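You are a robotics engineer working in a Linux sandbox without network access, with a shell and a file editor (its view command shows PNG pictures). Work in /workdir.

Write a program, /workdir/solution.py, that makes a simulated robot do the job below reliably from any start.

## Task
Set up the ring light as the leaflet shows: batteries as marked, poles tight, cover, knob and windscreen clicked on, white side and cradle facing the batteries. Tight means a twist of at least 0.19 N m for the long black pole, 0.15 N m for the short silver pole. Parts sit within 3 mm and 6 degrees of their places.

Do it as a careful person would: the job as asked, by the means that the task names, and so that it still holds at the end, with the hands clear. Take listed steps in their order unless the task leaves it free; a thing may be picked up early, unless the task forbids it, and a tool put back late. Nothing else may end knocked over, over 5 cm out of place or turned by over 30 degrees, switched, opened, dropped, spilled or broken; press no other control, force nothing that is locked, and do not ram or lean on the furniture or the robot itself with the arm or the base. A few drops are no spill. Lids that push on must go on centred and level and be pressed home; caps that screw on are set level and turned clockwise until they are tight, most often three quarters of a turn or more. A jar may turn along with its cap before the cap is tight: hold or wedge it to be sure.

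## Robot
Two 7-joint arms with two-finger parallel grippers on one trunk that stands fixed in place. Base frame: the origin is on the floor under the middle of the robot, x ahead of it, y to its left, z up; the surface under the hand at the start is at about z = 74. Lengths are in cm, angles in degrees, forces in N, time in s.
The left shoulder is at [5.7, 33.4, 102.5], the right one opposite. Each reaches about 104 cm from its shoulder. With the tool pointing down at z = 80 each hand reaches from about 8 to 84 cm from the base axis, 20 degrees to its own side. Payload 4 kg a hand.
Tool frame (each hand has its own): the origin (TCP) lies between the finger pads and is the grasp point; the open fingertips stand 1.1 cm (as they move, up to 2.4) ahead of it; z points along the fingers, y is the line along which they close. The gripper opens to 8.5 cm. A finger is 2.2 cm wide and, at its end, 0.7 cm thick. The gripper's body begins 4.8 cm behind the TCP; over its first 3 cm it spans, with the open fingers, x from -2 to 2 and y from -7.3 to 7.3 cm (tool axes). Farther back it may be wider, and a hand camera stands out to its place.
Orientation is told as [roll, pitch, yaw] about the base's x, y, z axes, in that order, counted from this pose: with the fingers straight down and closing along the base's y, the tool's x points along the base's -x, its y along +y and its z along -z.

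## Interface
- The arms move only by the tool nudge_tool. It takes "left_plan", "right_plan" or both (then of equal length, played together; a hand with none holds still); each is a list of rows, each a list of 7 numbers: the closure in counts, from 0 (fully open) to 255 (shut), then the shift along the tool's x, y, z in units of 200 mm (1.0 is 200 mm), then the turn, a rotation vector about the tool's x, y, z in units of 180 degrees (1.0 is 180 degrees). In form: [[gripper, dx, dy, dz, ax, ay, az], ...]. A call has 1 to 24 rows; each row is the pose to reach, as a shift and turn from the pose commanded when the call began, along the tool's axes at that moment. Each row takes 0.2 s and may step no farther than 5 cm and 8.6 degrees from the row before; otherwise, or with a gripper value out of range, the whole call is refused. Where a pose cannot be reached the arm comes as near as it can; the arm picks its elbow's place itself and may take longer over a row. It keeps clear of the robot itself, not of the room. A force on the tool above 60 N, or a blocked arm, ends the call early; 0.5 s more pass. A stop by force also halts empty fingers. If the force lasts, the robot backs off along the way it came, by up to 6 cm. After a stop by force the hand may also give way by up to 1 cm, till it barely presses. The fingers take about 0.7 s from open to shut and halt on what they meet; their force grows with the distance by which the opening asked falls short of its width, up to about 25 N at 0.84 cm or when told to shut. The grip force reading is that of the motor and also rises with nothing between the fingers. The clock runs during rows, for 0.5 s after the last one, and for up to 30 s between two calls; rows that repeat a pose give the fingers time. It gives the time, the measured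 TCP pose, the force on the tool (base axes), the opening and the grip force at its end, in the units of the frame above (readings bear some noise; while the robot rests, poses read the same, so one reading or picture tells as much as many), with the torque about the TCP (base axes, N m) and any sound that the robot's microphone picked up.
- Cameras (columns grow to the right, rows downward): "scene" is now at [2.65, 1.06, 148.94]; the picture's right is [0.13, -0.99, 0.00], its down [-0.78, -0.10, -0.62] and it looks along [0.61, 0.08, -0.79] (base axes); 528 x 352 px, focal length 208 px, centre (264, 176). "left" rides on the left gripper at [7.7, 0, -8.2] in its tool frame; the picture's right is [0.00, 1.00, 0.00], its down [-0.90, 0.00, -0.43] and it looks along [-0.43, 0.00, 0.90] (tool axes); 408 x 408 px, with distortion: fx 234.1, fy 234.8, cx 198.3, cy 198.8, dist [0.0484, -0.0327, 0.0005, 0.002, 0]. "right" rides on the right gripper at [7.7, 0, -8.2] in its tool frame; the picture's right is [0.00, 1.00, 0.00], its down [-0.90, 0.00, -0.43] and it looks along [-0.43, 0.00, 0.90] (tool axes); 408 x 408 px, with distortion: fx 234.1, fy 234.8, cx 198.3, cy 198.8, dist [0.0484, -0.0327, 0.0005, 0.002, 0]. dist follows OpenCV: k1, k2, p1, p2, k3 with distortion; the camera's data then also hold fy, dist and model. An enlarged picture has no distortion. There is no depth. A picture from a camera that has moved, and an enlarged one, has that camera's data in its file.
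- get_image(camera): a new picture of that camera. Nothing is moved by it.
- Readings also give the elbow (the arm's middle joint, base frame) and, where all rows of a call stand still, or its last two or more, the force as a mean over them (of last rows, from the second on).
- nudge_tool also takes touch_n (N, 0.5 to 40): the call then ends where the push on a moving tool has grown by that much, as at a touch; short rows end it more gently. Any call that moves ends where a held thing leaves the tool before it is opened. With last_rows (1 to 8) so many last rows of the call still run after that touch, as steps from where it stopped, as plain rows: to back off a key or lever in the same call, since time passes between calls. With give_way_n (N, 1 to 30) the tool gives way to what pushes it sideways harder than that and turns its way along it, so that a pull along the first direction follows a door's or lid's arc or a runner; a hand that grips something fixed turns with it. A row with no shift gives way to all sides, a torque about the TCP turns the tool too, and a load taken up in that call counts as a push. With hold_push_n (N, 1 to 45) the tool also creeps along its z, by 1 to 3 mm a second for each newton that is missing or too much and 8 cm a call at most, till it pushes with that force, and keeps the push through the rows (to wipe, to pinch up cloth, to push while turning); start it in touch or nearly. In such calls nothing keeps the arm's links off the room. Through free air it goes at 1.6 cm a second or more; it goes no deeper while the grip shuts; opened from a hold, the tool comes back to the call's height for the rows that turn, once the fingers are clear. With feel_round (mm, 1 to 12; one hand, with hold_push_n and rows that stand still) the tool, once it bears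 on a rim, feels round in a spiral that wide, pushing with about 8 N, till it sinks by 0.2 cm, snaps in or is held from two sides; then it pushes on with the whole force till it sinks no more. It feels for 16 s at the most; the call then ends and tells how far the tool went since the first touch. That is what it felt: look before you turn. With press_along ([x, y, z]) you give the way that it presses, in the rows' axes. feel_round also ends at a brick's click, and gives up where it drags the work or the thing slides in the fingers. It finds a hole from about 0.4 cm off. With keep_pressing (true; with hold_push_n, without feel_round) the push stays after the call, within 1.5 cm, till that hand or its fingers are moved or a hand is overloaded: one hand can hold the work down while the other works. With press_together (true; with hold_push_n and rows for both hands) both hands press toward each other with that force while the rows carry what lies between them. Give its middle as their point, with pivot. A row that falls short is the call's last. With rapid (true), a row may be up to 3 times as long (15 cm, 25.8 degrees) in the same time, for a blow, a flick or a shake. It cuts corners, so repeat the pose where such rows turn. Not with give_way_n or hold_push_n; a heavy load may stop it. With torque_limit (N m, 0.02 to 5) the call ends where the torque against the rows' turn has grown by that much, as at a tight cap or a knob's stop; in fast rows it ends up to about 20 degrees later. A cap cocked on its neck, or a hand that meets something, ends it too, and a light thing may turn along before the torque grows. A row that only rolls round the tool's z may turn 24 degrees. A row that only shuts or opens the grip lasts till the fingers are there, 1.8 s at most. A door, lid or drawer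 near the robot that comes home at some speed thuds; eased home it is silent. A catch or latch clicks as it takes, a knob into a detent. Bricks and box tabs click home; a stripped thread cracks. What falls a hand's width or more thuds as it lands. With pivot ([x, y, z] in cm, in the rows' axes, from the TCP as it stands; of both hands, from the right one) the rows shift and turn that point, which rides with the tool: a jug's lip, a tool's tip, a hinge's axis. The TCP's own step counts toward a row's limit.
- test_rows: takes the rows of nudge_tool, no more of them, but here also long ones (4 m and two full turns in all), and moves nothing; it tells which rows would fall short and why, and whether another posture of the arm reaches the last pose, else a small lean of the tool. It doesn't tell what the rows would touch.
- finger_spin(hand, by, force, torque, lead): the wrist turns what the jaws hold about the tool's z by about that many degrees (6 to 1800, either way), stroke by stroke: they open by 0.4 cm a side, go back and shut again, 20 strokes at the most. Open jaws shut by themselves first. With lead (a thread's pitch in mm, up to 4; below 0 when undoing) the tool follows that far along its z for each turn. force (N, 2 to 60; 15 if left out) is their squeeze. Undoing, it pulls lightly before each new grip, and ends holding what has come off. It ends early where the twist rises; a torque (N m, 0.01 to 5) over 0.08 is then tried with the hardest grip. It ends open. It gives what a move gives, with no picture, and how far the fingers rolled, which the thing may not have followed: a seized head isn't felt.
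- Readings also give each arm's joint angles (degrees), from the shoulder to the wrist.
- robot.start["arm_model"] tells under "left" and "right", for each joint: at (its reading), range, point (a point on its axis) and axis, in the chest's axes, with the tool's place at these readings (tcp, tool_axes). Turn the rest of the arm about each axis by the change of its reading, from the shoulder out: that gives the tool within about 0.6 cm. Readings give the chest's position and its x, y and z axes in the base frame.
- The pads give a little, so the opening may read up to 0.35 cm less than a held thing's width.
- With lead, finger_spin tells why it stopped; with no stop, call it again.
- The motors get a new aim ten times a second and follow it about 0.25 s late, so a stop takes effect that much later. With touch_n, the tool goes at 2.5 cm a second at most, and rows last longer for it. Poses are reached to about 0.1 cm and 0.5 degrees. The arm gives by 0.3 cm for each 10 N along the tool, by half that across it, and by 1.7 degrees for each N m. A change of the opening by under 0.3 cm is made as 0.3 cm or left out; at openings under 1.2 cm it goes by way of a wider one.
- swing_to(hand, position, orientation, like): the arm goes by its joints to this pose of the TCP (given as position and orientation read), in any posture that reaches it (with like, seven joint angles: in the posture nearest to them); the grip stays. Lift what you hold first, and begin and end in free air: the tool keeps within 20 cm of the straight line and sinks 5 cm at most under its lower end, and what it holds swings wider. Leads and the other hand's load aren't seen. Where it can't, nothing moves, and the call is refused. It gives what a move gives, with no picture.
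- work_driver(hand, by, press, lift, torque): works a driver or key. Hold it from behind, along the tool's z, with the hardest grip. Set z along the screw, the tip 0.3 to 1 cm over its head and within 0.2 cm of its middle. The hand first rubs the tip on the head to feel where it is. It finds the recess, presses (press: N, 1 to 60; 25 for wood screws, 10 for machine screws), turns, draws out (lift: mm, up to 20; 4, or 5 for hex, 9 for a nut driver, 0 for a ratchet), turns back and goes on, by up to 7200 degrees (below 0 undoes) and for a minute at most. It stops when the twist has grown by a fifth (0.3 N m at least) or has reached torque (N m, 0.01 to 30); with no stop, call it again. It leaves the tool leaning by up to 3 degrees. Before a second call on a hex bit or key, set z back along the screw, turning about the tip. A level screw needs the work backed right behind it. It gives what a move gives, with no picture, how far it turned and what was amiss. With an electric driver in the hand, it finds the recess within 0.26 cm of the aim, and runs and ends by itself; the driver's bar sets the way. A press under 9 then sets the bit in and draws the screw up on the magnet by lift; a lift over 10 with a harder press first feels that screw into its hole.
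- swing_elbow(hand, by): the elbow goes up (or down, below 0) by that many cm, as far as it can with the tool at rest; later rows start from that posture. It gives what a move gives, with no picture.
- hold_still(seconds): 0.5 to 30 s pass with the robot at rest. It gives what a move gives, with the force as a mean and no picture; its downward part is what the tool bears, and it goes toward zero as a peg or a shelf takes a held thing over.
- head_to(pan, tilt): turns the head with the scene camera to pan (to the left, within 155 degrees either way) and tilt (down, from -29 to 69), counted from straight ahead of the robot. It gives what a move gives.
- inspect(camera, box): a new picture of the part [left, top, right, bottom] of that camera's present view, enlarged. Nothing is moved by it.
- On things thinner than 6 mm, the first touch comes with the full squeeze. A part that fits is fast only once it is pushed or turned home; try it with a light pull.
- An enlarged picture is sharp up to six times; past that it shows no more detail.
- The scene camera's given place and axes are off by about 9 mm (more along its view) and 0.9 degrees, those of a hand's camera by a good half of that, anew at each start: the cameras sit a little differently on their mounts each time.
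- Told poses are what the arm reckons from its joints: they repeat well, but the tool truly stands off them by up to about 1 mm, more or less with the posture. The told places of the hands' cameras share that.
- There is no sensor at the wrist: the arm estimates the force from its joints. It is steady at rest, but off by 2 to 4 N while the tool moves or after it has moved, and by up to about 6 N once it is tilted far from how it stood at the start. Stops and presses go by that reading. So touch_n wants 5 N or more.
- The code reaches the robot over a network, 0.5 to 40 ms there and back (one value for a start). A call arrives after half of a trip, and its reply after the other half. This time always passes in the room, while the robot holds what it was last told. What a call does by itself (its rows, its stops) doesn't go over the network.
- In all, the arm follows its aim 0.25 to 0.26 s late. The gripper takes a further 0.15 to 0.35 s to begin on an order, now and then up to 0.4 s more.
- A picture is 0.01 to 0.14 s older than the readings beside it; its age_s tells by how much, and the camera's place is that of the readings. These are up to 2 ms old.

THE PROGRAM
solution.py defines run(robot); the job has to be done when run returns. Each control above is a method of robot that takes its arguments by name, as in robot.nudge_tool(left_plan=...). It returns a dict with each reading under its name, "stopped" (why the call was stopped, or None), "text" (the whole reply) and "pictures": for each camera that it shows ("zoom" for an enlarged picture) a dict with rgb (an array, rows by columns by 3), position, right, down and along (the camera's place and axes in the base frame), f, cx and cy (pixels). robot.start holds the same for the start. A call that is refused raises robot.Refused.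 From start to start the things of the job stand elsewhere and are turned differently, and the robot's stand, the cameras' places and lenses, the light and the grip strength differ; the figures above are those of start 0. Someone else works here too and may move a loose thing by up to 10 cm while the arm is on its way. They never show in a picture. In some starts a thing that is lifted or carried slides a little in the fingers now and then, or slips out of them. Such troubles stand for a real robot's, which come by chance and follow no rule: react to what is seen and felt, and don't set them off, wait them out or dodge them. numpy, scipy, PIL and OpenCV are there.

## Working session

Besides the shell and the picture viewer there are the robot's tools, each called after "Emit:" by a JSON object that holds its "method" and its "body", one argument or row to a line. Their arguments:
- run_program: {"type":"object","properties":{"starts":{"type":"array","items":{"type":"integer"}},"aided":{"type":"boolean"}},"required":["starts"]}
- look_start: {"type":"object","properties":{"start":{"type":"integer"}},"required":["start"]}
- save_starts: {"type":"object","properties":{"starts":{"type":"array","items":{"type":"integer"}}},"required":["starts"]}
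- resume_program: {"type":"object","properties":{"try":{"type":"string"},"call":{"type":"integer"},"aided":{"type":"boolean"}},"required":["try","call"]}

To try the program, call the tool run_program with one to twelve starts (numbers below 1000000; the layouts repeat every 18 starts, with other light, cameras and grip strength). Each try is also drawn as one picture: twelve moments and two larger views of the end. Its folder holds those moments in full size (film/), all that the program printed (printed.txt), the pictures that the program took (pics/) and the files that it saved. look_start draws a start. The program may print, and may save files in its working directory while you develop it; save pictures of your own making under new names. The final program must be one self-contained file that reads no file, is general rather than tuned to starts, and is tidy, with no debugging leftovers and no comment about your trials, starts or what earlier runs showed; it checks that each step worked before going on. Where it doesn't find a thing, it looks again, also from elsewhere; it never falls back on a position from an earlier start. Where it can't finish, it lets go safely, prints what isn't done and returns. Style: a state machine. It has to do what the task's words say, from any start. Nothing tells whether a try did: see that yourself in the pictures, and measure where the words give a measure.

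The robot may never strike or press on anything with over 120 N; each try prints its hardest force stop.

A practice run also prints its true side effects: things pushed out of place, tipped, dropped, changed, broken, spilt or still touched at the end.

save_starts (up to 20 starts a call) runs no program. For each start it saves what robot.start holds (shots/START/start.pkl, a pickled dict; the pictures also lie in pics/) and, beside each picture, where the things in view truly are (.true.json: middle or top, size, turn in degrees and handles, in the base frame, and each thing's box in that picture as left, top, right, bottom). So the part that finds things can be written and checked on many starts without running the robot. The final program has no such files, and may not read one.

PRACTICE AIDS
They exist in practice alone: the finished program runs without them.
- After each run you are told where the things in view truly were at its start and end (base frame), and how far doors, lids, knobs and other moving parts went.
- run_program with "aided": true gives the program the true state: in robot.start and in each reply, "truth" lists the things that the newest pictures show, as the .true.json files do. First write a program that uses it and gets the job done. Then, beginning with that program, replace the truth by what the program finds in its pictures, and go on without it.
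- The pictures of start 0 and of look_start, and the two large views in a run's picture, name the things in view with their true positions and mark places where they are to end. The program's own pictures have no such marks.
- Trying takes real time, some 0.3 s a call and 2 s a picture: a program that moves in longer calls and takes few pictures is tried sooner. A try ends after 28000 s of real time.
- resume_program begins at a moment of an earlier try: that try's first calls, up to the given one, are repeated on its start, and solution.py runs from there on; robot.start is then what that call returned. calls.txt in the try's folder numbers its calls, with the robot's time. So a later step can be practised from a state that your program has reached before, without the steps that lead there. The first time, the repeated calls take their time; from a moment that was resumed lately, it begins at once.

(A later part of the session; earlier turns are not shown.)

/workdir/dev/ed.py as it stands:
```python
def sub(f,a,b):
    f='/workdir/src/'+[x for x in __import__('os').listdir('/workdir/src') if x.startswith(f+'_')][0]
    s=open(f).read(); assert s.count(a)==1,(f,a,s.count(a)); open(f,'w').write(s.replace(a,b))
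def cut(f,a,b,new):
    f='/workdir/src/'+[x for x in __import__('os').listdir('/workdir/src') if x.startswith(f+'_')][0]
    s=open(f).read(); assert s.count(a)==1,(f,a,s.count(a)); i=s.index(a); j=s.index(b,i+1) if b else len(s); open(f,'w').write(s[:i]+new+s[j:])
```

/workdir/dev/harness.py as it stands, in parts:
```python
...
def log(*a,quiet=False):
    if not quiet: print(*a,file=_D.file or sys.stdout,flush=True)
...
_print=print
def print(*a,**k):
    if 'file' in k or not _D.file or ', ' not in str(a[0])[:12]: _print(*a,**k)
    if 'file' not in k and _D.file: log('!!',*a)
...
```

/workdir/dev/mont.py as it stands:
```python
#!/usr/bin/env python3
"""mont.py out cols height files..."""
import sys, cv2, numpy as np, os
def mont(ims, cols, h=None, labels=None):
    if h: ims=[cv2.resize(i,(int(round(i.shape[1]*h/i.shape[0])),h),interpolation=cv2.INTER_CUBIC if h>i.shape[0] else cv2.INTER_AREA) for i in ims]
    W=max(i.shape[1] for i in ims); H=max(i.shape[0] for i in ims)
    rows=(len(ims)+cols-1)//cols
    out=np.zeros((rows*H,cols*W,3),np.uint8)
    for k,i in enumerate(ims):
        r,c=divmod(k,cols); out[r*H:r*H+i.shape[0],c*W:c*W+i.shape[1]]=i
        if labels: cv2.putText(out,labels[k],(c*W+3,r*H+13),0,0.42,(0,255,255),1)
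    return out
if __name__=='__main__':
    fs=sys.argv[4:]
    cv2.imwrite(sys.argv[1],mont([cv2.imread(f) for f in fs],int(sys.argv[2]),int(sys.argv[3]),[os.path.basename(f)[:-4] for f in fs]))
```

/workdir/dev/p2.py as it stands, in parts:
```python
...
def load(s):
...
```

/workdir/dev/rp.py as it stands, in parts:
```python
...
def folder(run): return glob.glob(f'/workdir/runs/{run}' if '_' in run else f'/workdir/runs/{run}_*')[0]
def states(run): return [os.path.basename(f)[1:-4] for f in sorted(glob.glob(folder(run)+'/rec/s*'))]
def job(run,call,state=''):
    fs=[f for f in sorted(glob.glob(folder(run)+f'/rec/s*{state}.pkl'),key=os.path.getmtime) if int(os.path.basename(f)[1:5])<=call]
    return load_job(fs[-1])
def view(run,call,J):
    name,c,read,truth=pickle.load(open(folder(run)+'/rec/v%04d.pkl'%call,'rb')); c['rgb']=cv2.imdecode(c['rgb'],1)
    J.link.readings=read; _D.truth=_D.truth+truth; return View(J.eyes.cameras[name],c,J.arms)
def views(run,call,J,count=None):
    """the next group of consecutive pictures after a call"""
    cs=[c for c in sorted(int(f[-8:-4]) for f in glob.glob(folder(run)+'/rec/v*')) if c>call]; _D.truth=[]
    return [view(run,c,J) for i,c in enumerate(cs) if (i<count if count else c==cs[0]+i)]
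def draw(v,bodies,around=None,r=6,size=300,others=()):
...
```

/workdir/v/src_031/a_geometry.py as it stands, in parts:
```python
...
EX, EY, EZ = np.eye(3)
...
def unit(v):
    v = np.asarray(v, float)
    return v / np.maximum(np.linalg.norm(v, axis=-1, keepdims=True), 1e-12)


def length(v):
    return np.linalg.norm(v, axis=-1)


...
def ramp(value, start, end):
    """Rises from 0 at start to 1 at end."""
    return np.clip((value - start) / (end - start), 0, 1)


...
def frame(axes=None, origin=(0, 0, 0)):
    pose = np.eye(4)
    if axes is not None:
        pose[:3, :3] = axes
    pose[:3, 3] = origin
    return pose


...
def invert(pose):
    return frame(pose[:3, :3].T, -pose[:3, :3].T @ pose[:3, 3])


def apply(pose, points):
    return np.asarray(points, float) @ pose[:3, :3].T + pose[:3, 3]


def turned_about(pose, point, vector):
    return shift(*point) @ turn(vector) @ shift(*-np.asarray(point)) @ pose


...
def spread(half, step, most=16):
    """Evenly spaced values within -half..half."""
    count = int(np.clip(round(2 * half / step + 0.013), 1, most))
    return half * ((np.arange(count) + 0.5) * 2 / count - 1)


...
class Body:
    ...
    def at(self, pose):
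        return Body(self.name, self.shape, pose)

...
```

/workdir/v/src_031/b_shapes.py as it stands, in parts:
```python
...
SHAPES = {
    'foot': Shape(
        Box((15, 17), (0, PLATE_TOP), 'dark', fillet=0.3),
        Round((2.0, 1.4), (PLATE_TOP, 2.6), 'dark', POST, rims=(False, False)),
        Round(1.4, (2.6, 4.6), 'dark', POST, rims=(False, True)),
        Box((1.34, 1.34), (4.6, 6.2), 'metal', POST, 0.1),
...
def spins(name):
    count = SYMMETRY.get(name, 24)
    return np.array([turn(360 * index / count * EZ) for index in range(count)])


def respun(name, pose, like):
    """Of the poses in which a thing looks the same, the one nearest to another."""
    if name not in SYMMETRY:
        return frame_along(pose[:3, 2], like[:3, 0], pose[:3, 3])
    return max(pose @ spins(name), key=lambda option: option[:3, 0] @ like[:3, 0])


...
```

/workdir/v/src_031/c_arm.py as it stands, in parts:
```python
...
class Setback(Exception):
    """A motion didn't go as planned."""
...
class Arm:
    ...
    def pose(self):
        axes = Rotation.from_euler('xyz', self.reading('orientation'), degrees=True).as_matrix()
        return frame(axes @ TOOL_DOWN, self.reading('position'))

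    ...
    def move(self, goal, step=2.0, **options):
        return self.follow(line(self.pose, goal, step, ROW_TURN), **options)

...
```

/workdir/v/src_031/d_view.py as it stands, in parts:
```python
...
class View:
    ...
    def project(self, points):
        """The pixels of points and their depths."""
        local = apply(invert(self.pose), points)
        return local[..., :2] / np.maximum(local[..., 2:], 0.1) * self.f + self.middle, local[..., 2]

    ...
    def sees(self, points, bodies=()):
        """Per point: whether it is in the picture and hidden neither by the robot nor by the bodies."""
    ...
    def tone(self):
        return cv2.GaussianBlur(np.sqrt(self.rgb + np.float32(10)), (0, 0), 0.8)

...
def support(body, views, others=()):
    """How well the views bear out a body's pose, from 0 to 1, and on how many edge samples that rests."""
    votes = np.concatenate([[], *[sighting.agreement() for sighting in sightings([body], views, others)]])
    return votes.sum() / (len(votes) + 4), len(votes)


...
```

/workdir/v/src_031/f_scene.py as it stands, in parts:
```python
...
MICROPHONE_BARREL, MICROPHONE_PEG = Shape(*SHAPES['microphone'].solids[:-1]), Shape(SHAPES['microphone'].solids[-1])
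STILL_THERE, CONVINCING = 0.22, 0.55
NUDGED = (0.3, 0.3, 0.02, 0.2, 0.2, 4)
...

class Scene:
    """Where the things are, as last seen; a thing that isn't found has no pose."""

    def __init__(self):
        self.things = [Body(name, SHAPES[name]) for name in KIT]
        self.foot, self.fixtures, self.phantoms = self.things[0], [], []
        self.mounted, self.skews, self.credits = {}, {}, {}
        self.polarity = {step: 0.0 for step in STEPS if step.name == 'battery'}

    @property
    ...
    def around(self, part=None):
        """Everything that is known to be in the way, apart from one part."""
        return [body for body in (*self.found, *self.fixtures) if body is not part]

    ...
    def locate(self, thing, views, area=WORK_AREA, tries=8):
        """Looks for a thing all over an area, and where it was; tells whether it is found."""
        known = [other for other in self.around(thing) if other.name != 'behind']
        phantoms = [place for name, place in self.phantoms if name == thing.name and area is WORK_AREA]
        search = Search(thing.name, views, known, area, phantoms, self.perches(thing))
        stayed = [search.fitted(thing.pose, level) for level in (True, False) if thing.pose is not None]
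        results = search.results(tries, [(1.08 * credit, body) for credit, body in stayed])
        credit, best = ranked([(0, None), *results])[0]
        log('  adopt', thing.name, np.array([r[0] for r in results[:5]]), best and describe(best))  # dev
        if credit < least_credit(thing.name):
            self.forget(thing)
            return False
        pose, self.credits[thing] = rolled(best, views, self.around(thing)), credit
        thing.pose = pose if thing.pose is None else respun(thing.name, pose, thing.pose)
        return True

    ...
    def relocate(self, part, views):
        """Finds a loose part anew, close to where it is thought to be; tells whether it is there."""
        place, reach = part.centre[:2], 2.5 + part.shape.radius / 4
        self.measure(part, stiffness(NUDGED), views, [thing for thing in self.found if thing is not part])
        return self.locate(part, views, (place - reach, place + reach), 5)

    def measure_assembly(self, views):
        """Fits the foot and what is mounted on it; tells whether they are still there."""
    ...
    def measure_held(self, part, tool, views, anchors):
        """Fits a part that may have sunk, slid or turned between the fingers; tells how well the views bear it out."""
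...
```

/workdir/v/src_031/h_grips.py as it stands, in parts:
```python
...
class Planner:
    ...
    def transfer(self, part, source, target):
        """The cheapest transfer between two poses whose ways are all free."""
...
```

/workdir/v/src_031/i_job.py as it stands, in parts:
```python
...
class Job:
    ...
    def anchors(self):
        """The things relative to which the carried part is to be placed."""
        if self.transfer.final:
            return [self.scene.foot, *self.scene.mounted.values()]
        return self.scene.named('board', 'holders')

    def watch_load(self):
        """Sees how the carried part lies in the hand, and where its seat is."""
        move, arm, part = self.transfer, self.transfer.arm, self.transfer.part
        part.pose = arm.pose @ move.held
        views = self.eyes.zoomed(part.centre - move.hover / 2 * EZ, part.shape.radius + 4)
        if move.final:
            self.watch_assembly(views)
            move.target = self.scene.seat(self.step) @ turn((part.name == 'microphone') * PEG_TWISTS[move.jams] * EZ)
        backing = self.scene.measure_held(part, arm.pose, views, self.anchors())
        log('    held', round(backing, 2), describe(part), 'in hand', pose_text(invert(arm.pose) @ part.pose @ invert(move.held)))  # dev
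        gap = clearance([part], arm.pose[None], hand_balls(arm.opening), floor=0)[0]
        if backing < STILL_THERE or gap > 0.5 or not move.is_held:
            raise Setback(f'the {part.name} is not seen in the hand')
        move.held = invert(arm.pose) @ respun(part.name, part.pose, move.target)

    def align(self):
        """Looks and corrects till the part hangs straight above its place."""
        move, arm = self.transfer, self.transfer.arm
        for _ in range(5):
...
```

View /workdir/v/b.png

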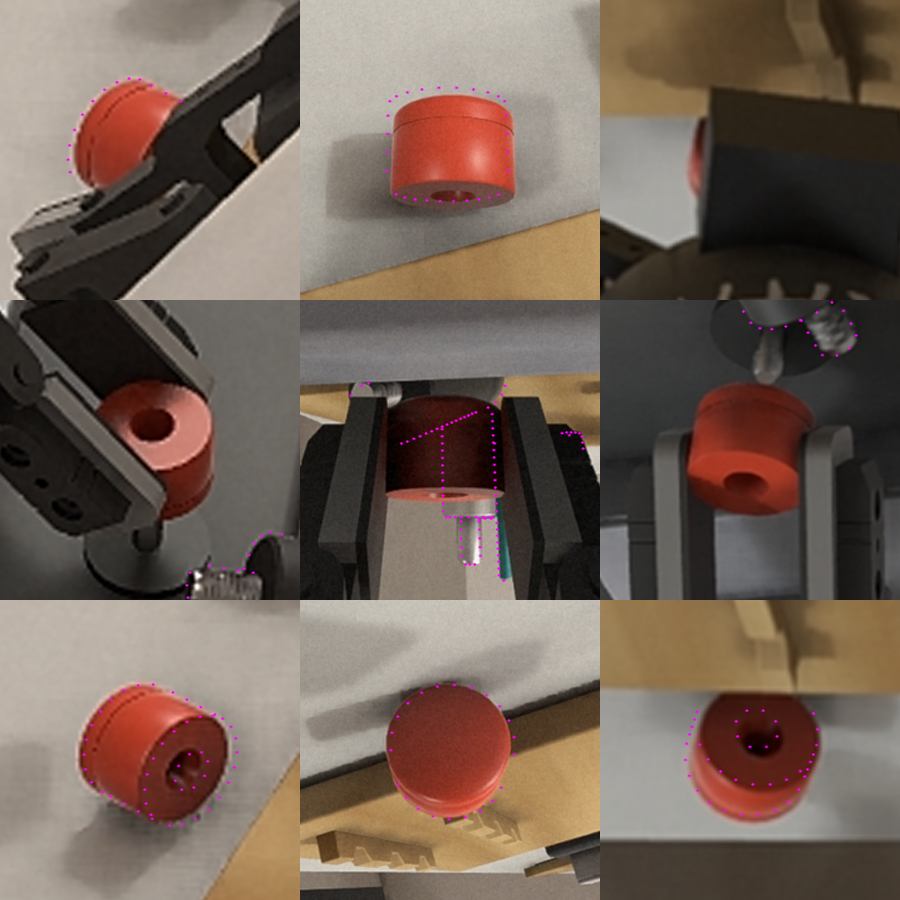

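```bash
cd /workdir && cat dev/s1.py | head -20; cat > dev/k1.py <<'E'
"""evidence for which end of the knob has the hole"""
exec(open('/workdir/dev/rp.py').read())
ang=np.pi*spread(1.0,0.25); C=np.column_stack([np.cos(ang),np.sin(ang),0*ang])
def ev(body,vs,others):
    out=[]
    for end,z in ((-1,0),(1,1.8)):
        for v in vs:
            inner,outer=(apply(body.pose,r*C+z*EZ) for r in (0.22,0.7))
            sight=v.pose[:3,3]-inner.mean(0); cos=end*unit(sight)@body.pose[:3,2]
            if cos>0.1 and v.sees(np.vstack([inner,outer]),others).all():
                a,b=(v.at(v.tone[...,0],v.project(p)[0]) for p in (inner,outer))
                out.append((end,cos,cos*v.f/length(sight),np.abs(a/np.median(b)-1).mean(),np.abs(b/np.median(b)-1).mean()))
    return out
R=[]
for run in sorted(os.path.basename(p) for p in glob.glob('/workdir/runs/02[235689]_*')+glob.glob('/workdir/runs/031*')):
    S=states(run)
    for i,st in enumerate(S[:-1]):
        call=int(st[:4])
        if not(st.endswith(('APPROACH','ALIGN')) or i==0): continue
        try:
            if i==0:
                nxt=[s for s in S if s.endswith('CHOOSE')][0]; J=job(run,int(nxt[:4]),'CHOOSE')
                vs=[view(run,c,J) for c in sorted(int(f[-8:-4]) for f in glob.glob(folder(run)+'/rec/v*')) if c<=int(nxt[:4])]
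            else:
                J=job(run,call,st[5:])
                if J.transfer.part.name!='knob': continue
                vs=views(run,call,J)
            k=[t for t in J.scene.things if t.name=='knob'][0]
            if st.endswith('APPROACH'): J.scene.relocate(k,vs)
            if st.endswith('ALIGN'): k.pose=J.transfer.arm.pose@J.transfer.held; J.scene.measure_held(k,J.transfer.arm.pose,vs,J.anchors())
            e=ev(k,vs,J.scene.around(k))
        except Exception as x: continue
        R.append((run,st,k.pose,e))
pickle.dump(R,open('/workdir/v/k1.pkl','wb'))
E
timeout 560 python dev/k1.py >/dev/null; python - <<'E'
import pickle,numpy as np
R=pickle.load(open('/workdir/v/k1.pkl','rb')); print(len(R))
top=np.array([x for r,s,p,e in R for x in e if x[0]>0 and p[2,2]>.9 and '102' not in r])
print(len(top),np.percentile(top[:,3],[50,90,99,100]).round(3)); print(top[np.argsort(-top[:,3])[:8]].round(2))
for r,s,p,e in R:
    if p[2,2]<.9 or '102' in r: print(r,s,p[:3,2].round(1),' '.join('%+d/%.1f/%.0f/%.2f/%.2f'%x for x in e))
E
```

```text
"""replay the first survey of recorded tries: s1.py RUN..."""
exec(open('/workdir/dev/rp.py').read())
for run in sys.argv[1:]:
    J=job(run,0); _D.truth=[]; _print('==',run)
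    end=int([s for s in states(run) if 'CHOOSE' in s][0][:4])
    vs=[view(run,c,J) for c in range(1,41) if c<=end and os.path.exists(folder(run)+'/rec/v%04d.pkl'%c)]
    far=[v for v in vs if v.camera.name=='scene'][:2]; near=[v for v in vs if v.camera.name!='scene']
    t=time.time(); J.scene.take_stock(near,far); _print(J.eyes.cameras['scene'].error,time.time()-t); line_up(far,J.scene.found); J.scene.review(far)
136
228 [0.016 0.046 0.133 0.175]
[[ 1.    0.67  9.06  0.18  0.05]
 [ 1.    0.87 15.03  0.16  0.11]
 [ 1.    0.86 12.9   0.14  0.11]
 [ 1.    0.51 11.18  0.11  0.13]
 [ 1.    0.7   9.93  0.09  0.05]
 [ 1.    0.75 13.08  0.09  0.08]
 [ 1.    0.31 10.28  0.08  0.18]
 [ 1.    0.99 36.82  0.07  0.08]]
022_start12 0000_SURVEY [0.3 1.  0. ] -1/0.5/2/0.05/0.05 -1/0.3/2/0.02/0.05 -1/0.8/3/0.07/0.07 -1/0.6/4/0.18/0.05
022_start12 0166_APPROACH [0.3 1.  0. ] -1/0.6/9/0.16/0.05 +1/1.0/35/0.02/0.05
022_start2 0000_SURVEY [ 0.3 -1.   0. ] -1/0.2/2/0.04/0.05 -1/0.7/3/0.11/0.04 -1/0.7/3/0.08/0.08 +1/0.6/3/0.04/0.07 +1/0.8/3/0.03/0.08 +1/0.7/3/0.02/0.07 +1/0.5/3/0.05/0.05 +1/0.7/2/0.05/0.07
022_start2 0220_APPROACH [ 0.2 -1.  -0. ] +1/0.5/18/0.04/0.04
022_start2 0231_ALIGN [ 0.6 -0.8 -0. ] +1/0.6/22/0.02/0.02 +1/0.6/13/0.02/0.03
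022_start2 0240_APPROACH [ 0.5 -0.8 -0. ] -1/0.7/18/0.18/0.02 +1/0.2/8/0.03/0.05
022_start2 0250_APPROACH [ 0.5 -0.8  0. ] -1/0.7/18/0.18/0.02 +1/0.2/7/0.02/0.03
023_start0 0000_SURVEY [0.6 0.  0.8] +1/0.3/1/0.00/0.01 +1/0.7/5/0.02/0.02 +1/0.9/6/0.03/0.02 +1/0.7/4/0.01/0.01 +1/0.4/2/0.02/0.01 +1/0.3/1/0.02/0.01 +1/0.2/1/0.01/0.01 +1/0.1/0/0.03/0.02 +1/0.2/1/0.01/0.01
023_start0 0185_APPROACH [0.6 0.1 0.8] +1/0.2/2/0.01/0.01 +1/1.0/39/0.01/0.02
023_start17 0000_SURVEY [-1.  -0.3 -0. ] -1/0.3/2/0.04/0.03 -1/0.2/1/0.02/0.03 -1/0.3/2/0.04/0.03 +1/0.4/2/0.01/0.02 +1/0.2/1/0.02/0.04 +1/0.1/0/0.02/0.07 +1/0.4/1/0.04/0.04 +1/0.6/5/0.02/0.05 +1/0.3/2/0.01/0.03 +1/0.2/1/0.02/0.04 +1/0.4/1/0.02/0.06 +1/0.6/5/0.03/0.05
023_start17 0360_APPROACH [-1.  -0.3 -0.1] +1/0.1/3/0.02/0.06 +1/0.2/6/0.01/0.02
023_start6 0000_SURVEY [-0.7  0.1  0.7] +1/0.8/4/0.02/0.03 +1/0.5/3/0.01/0.03 +1/0.2/1/0.01/0.02 +1/0.3/2/0.01/0.02 +1/0.5/3/0.01/0.02 +1/0.8/4/0.03/0.05 +1/0.1/0/0.01/0.04 +1/0.2/1/0.01/0.01 +1/0.4/1/0.02/0.03 +1/0.9/7/0.01/0.03
023_start6 0218_APPROACH [-0.6  0.   0.8] +1/0.9/12/0.01/0.02 +1/0.4/13/0.00/0.01 +1/0.5/8/0.01/0.02
023_start6 0224_APPROACH [-0.7  0.   0.8] +1/0.9/12/0.01/0.02 +1/0.2/8/0.00/0.01 +1/0.5/8/0.01/0.02
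023_start6 0275_APPROACH [-1.  0. -0.] +1/0.4/16/0.02/0.04
025_start15 0000_SURVEY [-0.5 -0.1  0.8] +1/0.9/5/0.02/0.03 +1/0.8/3/0.02/0.03 +1/0.2/1/0.01/0.02 +1/0.3/2/0.01/0.02 +1/0.5/2/0.01/0.01 +1/0.4/2/0.01/0.01 +1/0.6/4/0.01/0.03 +1/0.6/3/0.01/0.02 +1/1.0/8/0.01/0.02
025_start20 0000_SURVEY [ 0.3 -1.  -0. ] -1/0.2/1/0.01/0.03 -1/0.6/3/0.10/0.05 -1/0.7/3/0.10/0.06 +1/0.4/2/0.07/0.05 +1/0.8/3/0.03/0.07 +1/0.7/3/0.03/0.08 +1/0.5/3/0.03/0.08 +1/0.7/2/0.04/0.08
025_start25 0000_SURVEY [-0.1  0.6  0.8] +1/0.4/2/0.02/0.03 +1/0.8/6/0.01/0.03 +1/0.4/2/0.03/0.03 +1/0.1/1/0.01/0.02 +1/0.5/3/0.02/0.02
025_start25 0328_APPROACH [-0.1  0.6  0.8] +1/0.4/7/0.01/0.02 +1/0.9/33/0.01/0.03
025_start25 0336_APPROACH [-0.1  0.5  0.8] +1/0.5/8/0.01/0.02 +1/0.9/33/0.01/0.02
025_start29 0000_SURVEY [0.  0.5 0.8] +1/0.5/3/0.03/0.05 +1/0.9/6/0.01/0.02 +1/0.7/4/0.01/0.03 +1/0.3/1/0.01/0.01 +1/0.8/3/0.01/0.03 +1/0.4/2/0.01/0.03
025_start29 0410_APPROACH [0.1 0.5 0.8] +1/0.3/4/0.02/0.04 +1/1.0/36/0.06/0.05
026_start20 0000_SURVEY [ 0.3 -1.  -0. ] -1/0.2/1/0.02/0.03 -1/0.6/3/0.09/0.05 -1/0.7/3/0.09/0.10 +1/0.4/2/0.05/0.05 +1/0.8/3/0.05/0.08 +1/0.7/3/0.03/0.08 +1/0.5/3/0.04/0.05 +1/0.7/2/0.05/0.09
026_start24 0000_SURVEY [-0.6 -0.   0.8] +1/1.0/5/0.02/0.04 +1/0.6/3/0.02/0.03 +1/0.3/2/0.02/0.02 +1/0.5/3/0.01/0.03 +1/0.7/4/0.01/0.04 +1/0.8/4/0.01/0.04 +1/0.3/1/0.01/0.03 +1/0.4/2/0.01/0.02 +1/0.5/1/0.02/0.02 +1/0.9/7/0.01/0.02
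026_start33 0000_SURVEY [-0.7  0.   0.7] +1/0.7/4/0.02/0.03 +1/0.3/1/0.01/0.02 +1/0.2/1/0.00/0.01 +1/0.4/3/0.01/0.02 +1/0.6/3/0.01/0.03 +1/0.1/0/0.01/0.03 +1/0.1/1/0.00/0.02 +1/0.4/1/0.01/0.02 +1/0.9/8/0.01/0.02
026_start35 0000_SURVEY [-1.  -0.3 -0. ] -1/0.3/2/0.02/0.03 -1/0.2/1/0.02/0.05 +1/0.4/2/0.02/0.02 +1/0.2/1/0.01/0.03 +1/0.1/0/0.05/0.07 +1/0.4/1/0.02/0.05 +1/0.6/4/0.02/0.05
028_start38 0000_SURVEY [ 0.3 -1.   0. ] -1/0.4/3/0.11/0.03 -1/0.7/3/0.17/0.06 -1/0.3/1/0.06/0.03 -1/0.7/3/0.06/0.02 +1/0.8/3/0.03/0.08 +1/0.7/3/0.03/0.08 +1/0.5/3/0.08/0.04 +1/0.7/2/0.04/0.07
028_start38 0184_APPROACH [ 0.2 -1.  -0. ] +1/0.5/18/0.03/0.04
028_start38 0197_ALIGN [ 0.7 -0.7 -0.1] -1/0.3/5/0.03/0.05 +1/0.5/19/0.07/0.05
028_start38 0206_APPROACH [ 0.7 -0.7  0. ] -1/0.2/3/0.07/0.06 -1/0.6/16/0.16/0.02 +1/0.2/9/0.02/0.02
028_start42 0000_SURVEY [-0.6 -0.   0.8] +1/1.0/6/0.01/0.05 +1/0.6/3/0.02/0.04 +1/0.3/2/0.01/0.02 +1/0.5/3/0.02/0.03 +1/0.7/4/0.02/0.04 +1/0.9/4/0.02/0.04 +1/0.3/1/0.02/0.03 +1/0.5/1/0.02/0.02 +1/0.9/7/0.01/0.03
028_start42 0178_APPROACH [-0.6  0.   0.8] +1/0.9/13/0.01/0.04 +1/0.2/9/0.01/0.01 +1/0.4/7/0.03/0.10
028_start61 0000_SURVEY [-0.2  0.6  0.8] +1/0.6/3/0.01/0.02 +1/0.9/6/0.01/0.03 +1/0.5/3/0.03/0.02 +1/0.2/1/0.01/0.02 +1/0.9/5/0.01/0.02 +1/0.5/4/0.01/0.03
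028_start61 0169_APPROACH [-0.1  0.6  0.8] +1/0.5/6/0.01/0.02 +1/0.8/31/0.02/0.03
028_start71 0000_SURVEY [-1.  -0.3 -0. ] -1/0.3/2/0.03/0.03 -1/0.1/1/0.03/0.06 +1/0.5/2/0.02/0.03 +1/0.1/1/0.02/0.06 +1/0.1/0/0.02/0.09 +1/0.4/1/0.04/0.05 +1/0.6/5/0.02/0.06
028_start71 0215_APPROACH [-1.  -0.3 -0.1] +1/0.1/5/0.02/0.02
029_start54 0000_SURVEY [0.5 0.  0.8] +1/0.3/1/0.01/0.01 +1/0.7/5/0.02/0.02 +1/1.0/6/0.03/0.02 +1/0.7/4/0.01/0.01 +1/0.5/3/0.03/0.02 +1/0.3/1/0.01/0.01 +1/0.3/1/0.01/0.02 +1/0.1/0/0.03/0.02 +1/0.2/2/0.01/0.01
029_start54 0215_APPROACH [0.5 0.1 0.8] +1/0.2/3/0.01/0.01 +1/1.0/38/0.02/0.02 +1/0.1/2/0.00/0.01
029_start57 0000_SURVEY [-0.1  0.6  0.8] +1/0.3/1/0.01/0.02 +1/0.9/6/0.01/0.03 +1/0.5/3/0.01/0.03 +1/0.3/1/0.01/0.01 +1/0.2/1/0.01/0.01 +1/0.9/5/0.01/0.03 +1/0.4/3/0.01/0.02
029_start57 0169_APPROACH [-0.   0.6  0.8] +1/0.3/4/0.02/0.02 +1/0.8/35/0.01/0.03
029_start60 0000_SURVEY [-0.7 -0.   0.8] +1/0.9/5/0.01/0.03 +1/0.4/2/0.01/0.03 +1/0.3/2/0.01/0.03 +1/0.4/3/0.02/0.03 +1/0.7/5/0.01/0.03 +1/0.7/3/0.03/0.03 +1/0.4/1/0.01/0.03 +1/0.5/3/0.01/0.03 +1/0.6/2/0.01/0.02 +1/0.9/7/0.01/0.03 +1/0.9/6/0.01/0.03 +1/0.7/4/0.01/0.03 +1/0.7/3/0.02/0.03 +1/0.5/1/0.02/0.02 +1/0.6/3/0.01/0.03 +1/0.6/2/0.01/0.02 +1/0.9/7/0.01/0.03 +1/0.9/6/0.01/0.03 +1/0.3/2/0.01/0.02 +1/0.4/2/0.03/0.03 +1/0.7/4/0.01/0.04 +1/0.7/3/0.01/0.03 +1/0.4/2/0.01/0.02 +1/0.4/2/0.01/0.02 +1/0.6/3/0.01/0.03 +1/0.6/2/0.01/0.03 +1/0.9/7/0.01/0.03 +1/0.9/6/0.01/0.03
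029_start60 0225_APPROACH [-0.6  0.   0.8] +1/0.9/12/0.01/0.04 +1/0.4/14/0.02/0.03
029_start60 0231_APPROACH [-0.6  0.   0.8] +1/0.9/12/0.01/0.03 +1/0.5/17/0.01/0.03 +1/0.6/13/0.01/0.02
029_start65 0000_SURVEY [-0.   0.6  0.8] +1/0.3/2/0.03/0.03 +1/0.4/2/0.03/0.03 +1/0.4/2/0.01/0.04 +1/0.8/4/0.02/0.02 +1/0.6/4/0.01/0.03 +1/0.2/1/0.00/0.02 +1/0.4/2/0.01/0.04
029_start65 0268_APPROACH [0.1 0.6 0.8] +1/0.3/4/0.01/0.03 +1/0.9/38/0.05/0.04
029_start89 0000_SURVEY [-1.  -0.2 -0. ] -1/0.3/2/0.04/0.04 -1/0.2/1/0.04/0.04 +1/0.4/2/0.01/0.02 +1/0.2/1/0.02/0.03 +1/0.1/0/0.05/0.06 +1/0.4/1/0.01/0.05 +1/0.6/5/0.02/0.06
029_start89 0241_APPROACH [-1.  -0.3 -0.1] +1/0.2/6/0.01/0.02
031_start101 0000_SURVEY [-0.1  0.7  0.8] +1/0.9/6/0.01/0.03 +1/0.6/4/0.01/0.03 +1/0.2/1/0.01/0.02 +1/0.8/3/0.01/0.04 +1/0.3/2/0.01/0.03
031_start101 0163_APPROACH [0.  0.6 0.8] +1/0.3/3/0.00/0.02 +1/0.9/36/0.01/0.03
031_start101 0170_APPROACH [0.1 0.6 0.8] +1/0.3/3/0.02/0.03 +1/1.0/38/0.04/0.04
031_start102 0000_SURVEY [-0.3 -0.9 -0. ] -1/0.2/1/0.01/0.01 +1/0.5/2/0.02/0.03 +1/0.6/3/0.17/0.07 +1/0.6/4/0.08/0.06
031_start102 0180_APPROACH [-0.3 -1.  -0.1] 
031_start102 0186_APPROACH [-0.3 -1.  -0.1] +1/0.2/6/0.02/0.03
031_start102 0197_ALIGN [0. 0. 1.] +1/0.8/12/0.34/0.16 +1/0.6/14/0.16/0.13
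031_start102 0216_ALIGN [0.  0.1 1. ] +1/0.8/12/0.32/0.14 +1/0.5/12/0.07/0.12
031_start102 0235_ALIGN [-0. -0.  1.] +1/0.8/12/0.37/0.16 +1/0.6/15/0.16/0.14
031_start102 0252_ALIGN [-0.3 -1.  -0.1] 
031_start102 0261_APPROACH [-0.3 -1.  -0.1] +1/0.2/7/0.01/0.03
031_start102 0272_ALIGN [0. 0. 1.] +1/0.8/12/0.33/0.15 +1/0.5/14/0.16/0.13
031_start102 0296_ALIGN [0. 0. 1.] +1/0.8/12/0.40/0.10 +1/0.5/14/0.16/0.09
031_start102 0323_ALIGN [-0. -0.  1.] +1/0.8/12/0.37/0.13 +1/0.6/15/0.22/0.10
031_start102 0352_ALIGN [-0.3 -0.9 -0.2] 
031_start102 0362_APPROACH [0.3 0.9 0. ] -1/0.3/11/0.05/0.02
031_start102 0367_APPROACH [0.3 1.  0. ] -1/0.6/8/0.17/0.03 +1/1.0/43/0.02/0.06
031_start102 0381_ALIGN [0. 0. 1.] +1/0.8/12/0.13/0.12 +1/1.0/43/0.05/0.11 +1/0.5/13/0.05/0.09
031_start105 0000_SURVEY [-0.7  0.   0.7] +1/0.8/5/0.02/0.04 +1/0.2/1/0.01/0.01 +1/0.4/3/0.02/0.02 +1/0.6/3/0.02/0.03 +1/0.1/1/0.01/0.04 +1/0.4/1/0.01/0.03 +1/0.9/8/0.01/0.03
031_start105 0223_APPROACH [-0.7 -0.1  0.7] +1/0.7/26/0.01/0.03
031_start105 0231_APPROACH [-0.5 -0.   0.9] +1/0.8/32/0.02/0.06
031_start105 0237_APPROACH [-0.5 -0.1  0.9] +1/0.7/26/0.02/0.02
```

```bash
cd /workdir && sed -i 's/np.abs(a\/np.median(b)-1).mean(),np.abs(b\/np.median(b)-1).mean()))/a,b))/; s/for r in (0.22,0.7)/for r in (0.22,0.75)/' dev/k1.py && timeout 560 python dev/k1.py >/dev/null; cat > dev/k2.py <<'E'
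import pickle,numpy as np
R=pickle.load(open('/workdir/v/k1.pkl','rb'))
wrong=lambda r,s:'102' in r and int(s[:4])<360
for name,f in dict(p25=lambda a,b:1-np.percentile(a,25)/np.percentile(b,25),mn=lambda a,b:1-a.min()/b.min(),mn25=lambda a,b:1-a.min()/np.percentile(b,25),mean=lambda a,b:1-a.mean()/b.mean()).items():
    X=np.array([((x[0]<0)!=wrong(r,s),x[1],x[2],f(*x[3:])) for r,s,p,e in R for x in e]); ok=(X[:,1]>.35)&(X[:,2]>2.3)
    print(name,'plain',np.percentile(X[ok&(X[:,0]==0),3],[1,50,95,99,100]).round(3),'hole',np.sort(X[ok&(X[:,0]==1),3]).round(2))
f=lambda a,b:1-np.percentile(a,25)/np.percentile(b,25)
out=[]
for r,s,p,e in R:
    v=sum(x[0]*np.clip((x[1]-.25)/.25,0,1)*np.clip((x[2]-1.5)/2,0,1)*np.clip(f(*x[3:])-.04,-.05,.15) for x in e)
    out.append((round(v,2),wrong(r,s),r,s))
for o in sorted(out)[::-1][:22]: print(*o)
E
python dev/k2.py
```

```text
p25 plain [-0.252 -0.028 -0.002  0.017  0.086] hole [0.02 0.02 0.03 0.05 0.05 0.06 0.06 0.07 0.08 0.09 0.1  0.1  0.1  0.1
 0.11 0.11 0.12 0.13 0.14 0.14 0.18 0.2  0.2  0.21 0.22 0.22 0.24 0.25
 0.25 0.29 0.3  0.35]
mn plain [-0.423 -0.04  -0.012  0.004  0.016] hole [-0.06  0.01  0.01  0.04  0.04  0.04  0.05  0.05  0.05  0.06  0.07  0.08
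  0.09  0.1   0.1   0.12  0.12  0.13  0.15  0.15  0.17  0.17  0.17  0.18
  0.2   0.22  0.23  0.27  0.28  0.28  0.34  0.34]
mn25 plain [-0.244 -0.022  0.009  0.033  0.093] hole [0.03 0.07 0.07 0.07 0.08 0.08 0.08 0.1  0.11 0.11 0.11 0.12 0.13 0.13
 0.13 0.14 0.16 0.16 0.19 0.19 0.21 0.22 0.26 0.26 0.27 0.31 0.31 0.31
 0.31 0.36 0.36 0.36]
mean plain [-0.136 -0.013  0.029  0.059  0.08 ] hole [-0.    0.05  0.07  0.08  0.08  0.1   0.1   0.11  0.11  0.11  0.11  0.12
  0.14  0.15  0.15  0.15  0.15  0.16  0.16  0.17  0.17  0.17  0.17  0.18
  0.2   0.2   0.3   0.32  0.33  0.33  0.35  0.37]
0.25 True 031_start102 0323_ALIGN
0.21 True 031_start102 0296_ALIGN
0.2 True 031_start102 0235_ALIGN
0.19 True 031_start102 0197_ALIGN
0.17 True 031_start102 0272_ALIGN
0.13 True 031_start102 0216_ALIGN
0.11 True 031_start102 0000_SURVEY
0 True 031_start102 0352_ALIGN
0.0 True 031_start102 0261_APPROACH
0 True 031_start102 0252_ALIGN
0.0 True 031_start102 0186_APPROACH
0 True 031_start102 0180_APPROACH
-0.0 False 031_start102 0362_APPROACH
0.0 False 029_start89 0241_APPROACH
0.0 False 028_start71 0215_APPROACH
0.0 False 028_start42 0193_ALIGN
0.0 False 028_start38 0221_ALIGN
0.0 False 023_start17 0360_APPROACH
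0 False 022_start2 0260_ALIGN
-0.01 False 028_start71 0234_ALIGN
-0.01 False 023_start6 0290_ALIGN
-0.02 False 022_start2 0220_APPROACH
```

```bash
cd /workdir && python - <<'E'
exec(open('dev/ed.py').read())
sub('f','''class Scene:
''','''def reversal(body, views, others):
    """How clearly a knob's hole shows in what is taken for its top; below 0 where it is the right way round."""
    votes, circle = 0.0, spins(body.name)[::3, :3, 0]
    for view, end in itertools.product(views, (-1, 1)):
        face = (1 + end) * body.shape.centre
        inner, outer = (apply(body.pose, face + radius * circle) for radius in (0.22, 0.75))
        sight = view.pose[:3, 3] - apply(body.pose, face)
        facing = end * unit(sight) @ body.pose[:3, 2]
        weight = ramp(facing, 0.25, 0.5) * ramp(facing * view.f / length(sight), 1.5, 3.5)
        if view.sees(np.vstack([inner, outer]), others).all():
            middle, rim = (view.at(view.tone[..., 0], view.project(points)[0]).min() for points in (inner, outer))
            votes += end * weight * np.clip(0.99 - middle / rim, -0.04, 0.15)
    return votes


class Scene:
''')
sub('f','''STILL_THERE, CONVINCING''','''KNOB_REVERSED = turned_about(frame(), SHAPES['knob'].centre, 180 * EX)
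STILL_THERE, CONVINCING''')
sub('f','''        thing.pose = pose if thing.pose is None''','''        as_before = 1 if thing.pose is None else pose[:3, 2] @ thing.pose[:3, 2]
        log('  reversal %.2f' % (thing.name == 'knob' and reversal(best, views, known)), quiet=thing.name != 'knob')  # dev
        if thing.name == 'knob' and reversal(best, views, known) > 0.025 * as_before:
            pose = pose @ KNOB_REVERSED
        thing.pose = pose if thing.pose is None''')
sub('i','''        move.held = invert(arm.pose) @ respun(part.name, part.pose, move.target)
''','''        move.held = invert(arm.pose) @ respun(part.name, part.pose, move.target)
        if part.name == 'knob' and reversal(part, views, self.scene.around(part)) > 0.08:
            move.held, self.origin = move.held @ KNOB_REVERSED, self.origin @ KNOB_REVERSED
            raise Setback('the knob is the wrong way round')
''')
E
cat > dev/k3.py <<'E'
exec(open('/workdir/dev/rp.py').read())
for run in sorted(os.path.basename(p) for p in glob.glob('/workdir/runs/02[235689]_*')+glob.glob('/workdir/runs/031*'))[int(sys.argv[1])::2]:
    S=states(run)
    for i,st in enumerate(S[:-1]):
        call=int(st[:4])
        if not(st.endswith(('APPROACH','ALIGN')) or i==0): continue
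        if i==0:
            nxt=[s for s in S if s.endswith('CHOOSE')][0]; J=job(run,int(nxt[:4]),'CHOOSE')
            vs=[view(run,c,J) for c in sorted(int(f[-8:-4]) for f in glob.glob(folder(run)+'/rec/v*')) if c<=int(nxt[:4])]
        else:
            J=job(run,call,st[5:])
            if J.transfer.part.name!='knob': continue
            vs=views(run,call,J)
        k=[t for t in J.scene.things if t.name=='knob'][0]; old=k.pose
        if old is None or not vs: continue
        if i==0: k.pose=None; J.scene.locate(k,vs)
        if st.endswith('APPROACH'): J.scene.relocate(k,vs)
        if st.endswith('ALIGN'): old=k.pose=J.transfer.arm.pose@J.transfer.held; J.scene.measure_held(k,J.transfer.arm.pose,vs,J.anchors())
        if k.pose is None: _print('R 9 9',run,st); continue
        _print('R %.2f %.2f'%(reversal(k,vs,J.scene.around(k)),k.pose[:3,2]@old[:3,2]),run,st,k.pose[:3,2].round(1),flush=True)
E
(timeout 570 python dev/k3.py 0 | grep ^R > v/h1a.txt &  timeout 570 python dev/k3.py 1 | grep ^R > v/h1b.txt; wait); cat v/h1[ab].txt | wc -l; cat v/h1[ab].txt | awk '$2>0.005 || $3<0.9 || ($5~/SURV/ && $2>-0.06)'; sed -n 100,175p runs/031_start105/log.txt | grep -v 'slips\|assembly' | cut -c1-170
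```

```text
136
R -0.11 -1.00 031_start102 0000_SURVEY [ 0.3  0.9 -0. ]
R 0.24 1.00 031_start102 0197_ALIGN [0. 0. 1.]
R 0.24 1.00 031_start102 0216_ALIGN [0.  0.1 1. ]
R 0.25 1.00 031_start102 0235_ALIGN [-0. -0.  1.]
R 0.22 1.00 031_start102 0272_ALIGN [0. 0. 1.]
R 0.26 1.00 031_start102 0296_ALIGN [0. 0. 1.]
R 0.30 1.00 031_start102 0323_ALIGN [-0. -0.  1.]
R -0.03 0.07 022_start12 0000_SURVEY [ 1.  -0.2  0.2]
R -0.05 1.00 026_start35 0000_SURVEY [-1.  -0.3 -0. ]
R -0.05 1.00 028_start71 0000_SURVEY [-1.  -0.3 -0. ]
R -0.04 1.00 029_start89 0000_SURVEY [-1.  -0.2 -0. ]
    held 0.47 [55.92  9.49 78.59] yaw -90.3 tilt 89.9 in hand [ 0.19 -0.03 -0.26] [-0.2  0.1  0.5]
    has_grip gap -0.25 [0.04]
  align 0.32 0.2 [-0.24 -0.01 -0.22]
      #94 nudge l1 t=156 {'touch_n': 9} [54.36  9.42 80.21] F [ 1.1  0.8 -1.8] w 5.0 23.9   
    held 0.47 [55.71  9.45 78.36] yaw -91.7 tilt 90.3 in hand [-0.02 -0.01  0.03] [0.4 0.4 1.4]
    has_grip gap -0.25 [0.05]
  align 0.05 1.6 [-0.04  0.    0.02]
      #98 nudge l1 t=158 {'touch_n': 9} [54.26  9.43 80.22] F [ 1.8  1.1 -1.9] w 5.0 24.0   
    held 0.46 [55.7   9.5  78.34] yaw -92.2 tilt 90.0 in hand [ 0.1  -0.05  0.02] [-0.2 -0.3  2. ]
    has_grip gap -0.26 [0.05]
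  align 0.06 2.1 [-0.01 -0.05  0.04]
      #102 nudge l1 t=160 {'touch_n': 9} [54.25  9.41 80.32] F [ 0.7 -0.1 -2.1] w 5.0 23.7   
LOWER battery call 102 t=160 real 487
      #103 nudge l8 t=162 {'touch_n': 7.0} [54.3   9.43 79.45] F [ 0.7 -0.2  0.4] w 5.0 23.8   stopped in row 5 (left hand): TOUCH
      #104 nudge l5 t=163 {'touch_n': 7.0} [54.35  9.38 79.38] F [ 0.9 -0.8 -0.1] w 5.0 23.2   stopped in row 4 (left hand): TOUCH
  height 1.12
      #105 nudge l8 t=165 {'hold_push_n': 4.9} [54.27  9.34 79.37] F [1.  0.4 4. ] w 5.0 23.7   
      #106 nudge l1 t=166  [54.27  9.36 79.38] F [ 2.1 -0.6  1.2] w 5.0 23.4   
  height 1.11
      #107 nudge l8 t=175 {'hold_push_n': 7.9, 'feel_round': 4} [54.63  9.4  79.02] F [ 1.9 -0.5  0.3] w 5.0 23.7   stopped in row 8 (left hand): it sank and bears again,
  FELT height 0.79
      #108 nudge l5 t=177  [54.61  9.38 81.42] F [ 2.3  1.1 -1.6] w 5.0 23.8   
ALIGN battery call 108 t=177 real 512
    held 0.5 [55.62  9.46 79.24] yaw -88.3 tilt 89.3 in hand [0.05 0.05 0.02] [  0.2 -14.8  -1.7]
    has_grip gap -0.12 [0.05]
  align 0.85 2.1 [ 0.05  0.03 -0.85]
      #112 nudge l2 t=180 {'touch_n': 9} [54.73  9.46 80.58] F [ 0.4  1.1 -0.3] w 5.0 23.3   
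    held 0.46 [55.94  9.54 78.64] yaw -89.7 tilt 90.4 in hand [ 0.18  0.02 -0.23] [ 0.5  0.7 -0.5]
    has_grip gap -0.17 [0.05]
  align 0.32 0.8 [-0.21 -0.03 -0.25]
      #116 nudge l1 t=183 {'touch_n': 9} [54.49  9.43 80.35] F [ 0.2 -1.   0. ] w 5.0 24.0   
    held 0.48 [55.86  9.51 78.62] yaw -89.9 tilt 89.5 in hand [ 0.17 -0.03 -0.21] [-0.9 -0.2 -0.2]
    has_grip gap -0.33 [0.05]
  align 0.28 0.5 [-0.17 -0.03 -0.22]
      #120 nudge l1 t=185 {'touch_n': 9} [54.31  9.37 80.13] F [ 1.7  0.1 -0.6] w 5.0 24.3   
    held 0.51 [55.68  9.45 78.37] yaw -91.3 tilt 89.5 in hand [-0.01 -0.03  0.05] [-0.   0.4  1.4]
    has_grip gap -0.32 [0.05]
  align 0.04 1.3 [-0.01 -0.01  0.04]
      #124 nudge l1 t=188 {'touch_n': 9} [54.39  9.28 80.21] F [ 1.1 -0.7 -0.3] w 5.0 23.3   
LOWER battery call 124 t=188 real 543
      #125 nudge l8 t=189 {'touch_n': 7.0} [54.53  9.37 79.03] F [ 4.5  0.9 -1.6] w 5.0 24.3   stopped in row 6 (left hand): TOUCH
      #126 nudge l4 t=190 {'touch_n': 7.0} [54.55  9.37 78.99] F [ 4.7 -0.7 -1.3] w 5.0 23.5   stopped in row 3 (left hand): TOUCH
  height 0.83
      #127 nudge l8 t=192 {'hold_push_n': 6.7} [54.59  9.38 78.95] F [2.9 0.4 6.6] w 5.0 23.6   
      #128 nudge l1 t=193  [54.59  9.38 78.95] F [3.8 0.9 2.6] w 5.0 23.5   
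  height 0.80
      #129 nudge l8 t=210 {'hold_push_n': 9.7, 'feel_round': 4} [54.58  9.28 78.82] F [4.8 1.7 7. ] w 5.0 23.9   
      #130 nudge l1 t=211  [54.59  9.28 78.82] F [6.5 0.8 1.9] w 5.0 23.6   
  FELT height 0.63
      #131 nudge l8 t=213 {'hold_push_n': 13.7} [54.58  9.27 78.82] F [ 2.3  2.8 14.3] w 5.0 23.8   
      #132 nudge l1 t=214  [54.58  9.28 78.82] F [5.8 0.9 3.9] w 5.0 23.5   
  height 0.63 0
RELEASE battery call 132 t=214 real 590
      #133 nudge l1 t=215  [54.57  9.28 78.81] F [ 1.6 -0.8 -0.8] w 6.59 0.1   
      #134 nudge l4 t=216  [54.23  9.18 80.67] F [ 0.   0.  -0.2] w 6.59 0.1   
CHECK battery call 134 t=216 real 594
  seated? 0.53 n92 0.09 2.5 [ 0.07 -0.01 -0.05] [ 0.1  2.5 -0. ] [55.52  9.38 76.63] yaw -89.5 tilt 92.5
CLICK battery call 137 t=216 real 596
      #138 nudge l1 t=219  [54.22  9.18 80.64] F [ 0.   0.1 -0.2] w 0.0 19.1   
      #140 nudge l10 t=221  [55.52  9.28 81.36] F [-0.2  2.   1.4] w 0.0 19.4   
      #141 nudge l7 t=223 {'touch_n': 7.0} [55.67  9.35 79.57] F [ 1.  -0.2  4.6] w 0.0 19.5   
      #142 nudge l8 t=226 {'hold_push_n': 16.8} [55.69  9.37 79.34] F [-4.4  2.  18.2] w 0.0 14.4 snap  
      #143 nudge l1 t=226  [55.69  9.38 79.36] F [-1.1  0.2  7. ] w 0.0 14.2   
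```

```bash
cd /workdir && sed -n 76,100p runs/031_start105/log.txt | grep -v 'slips\|assembly' | cut -c1-170; cat > dev/v4.py <<'E'
"""v4.py RUN:CALL ... held part as fitted at the first look of an ALIGN, before and after"""
exec(open('/workdir/dev/rp.py').read())
ims=[]
for a in sys.argv[1:]:
    run,call=a.split(':'); J=job(run,int(call),'ALIGN'); vs=views(run,int(call),J); m=J.transfer; p=m.part; p.pose=m.arm.pose@m.held; c=p.centre
    if m.final: J.scene.measure_assembly(vs)
    ims+=[draw(v,[p],c,p.shape.radius+1.5,300,J.scene.found) for v in (vs*3)[:3]]
    _print(support(p,vs,J.scene.found),J.scene.measure_held(p,m.arm.pose,vs,J.anchors()),p.centre-c)
    ims+=[draw(v,[p],c,p.shape.radius+1.5,300,J.scene.found) for v in (vs*3)[:3]]
cv2.imwrite('/workdir/v/b.png',mont(ims,3))
E
python dev/v4.py 031_start105:94
```

```text
  adopt battery [0.73 0.69 0.68 0.63 0.63] [50.16 47.5  74.7 ] yaw -130.2 tilt 89.9
  moved 0.02 0.1
GRIP battery call 76 t=136 real 438
      #77 nudge l8 t=139 {'touch_n': 7.0} [49.59 48.01 77.  ] F [0.7 0.2 0.5] w 7.24 0.0   
      #78 nudge l1 t=141  [49.57 48.03 77.01] F [ 0.5  0.  -0.7] w 5.0 23.8   
      #79 nudge l4 t=142  [49.57 47.99 78.85] F [ 0.6  0.6 -0.7] w 5.0 23.8   
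CARRY battery call 79 t=142 real 443
      #81 nudge l12 t=145  [52.13 29.53 83.45] F [ 2.3  0.2 -0.4] w 5.0 23.5   
      #82 nudge l11 t=148  [54.9   9.47 81.81] F [ 1.9  0.5 -1.5] w 5.0 23.4   
ALIGN battery call 82 t=148 real 450
    held 0.55 [55.95  9.5  79.42] yaw -90.4 tilt 89.7 in hand [ 0.25 -0.07  0.07] [-0.3  0.2  0.3]
    has_grip gap 0.01 [0.04]
  align 1.08 0.3 [-0.21 -0.01 -1.06]
      #86 nudge l3 t=151 {'touch_n': 9} [54.68  9.46 80.81] F [ 0.9 -0.6 -1.3] w 5.0 24.0   
    held 0.41 [55.84  9.48 78.71] yaw -90.3 tilt 90.1 in hand [ 0.12  0.03 -0.3 ] [ 0.4 -0.2 -0.1]
    has_grip gap -0.16 [0.04]
  align 0.38 0.3 [-0.15  0.01 -0.35]
      #90 nudge l1 t=153 {'touch_n': 9} [54.56  9.45 80.42] F [ 1.3  0.8 -1.2] w 5.0 23.4   
    held 0.47 [55.92  9.49 78.59] yaw -90.3 tilt 89.9 in hand [ 0.19 -0.03 -0.26] [-0.2  0.1  0.5]
    assembly [58.67  6.98 77.83] yaw -90.2 tilt 0.0 [0.58 0.36] [402  82] []
    slips 0.50 best 0.50
(np.float64(0.4891626567281682), 79) 0.5441390526950454 [ 0.19  0.07 -0.04]
```

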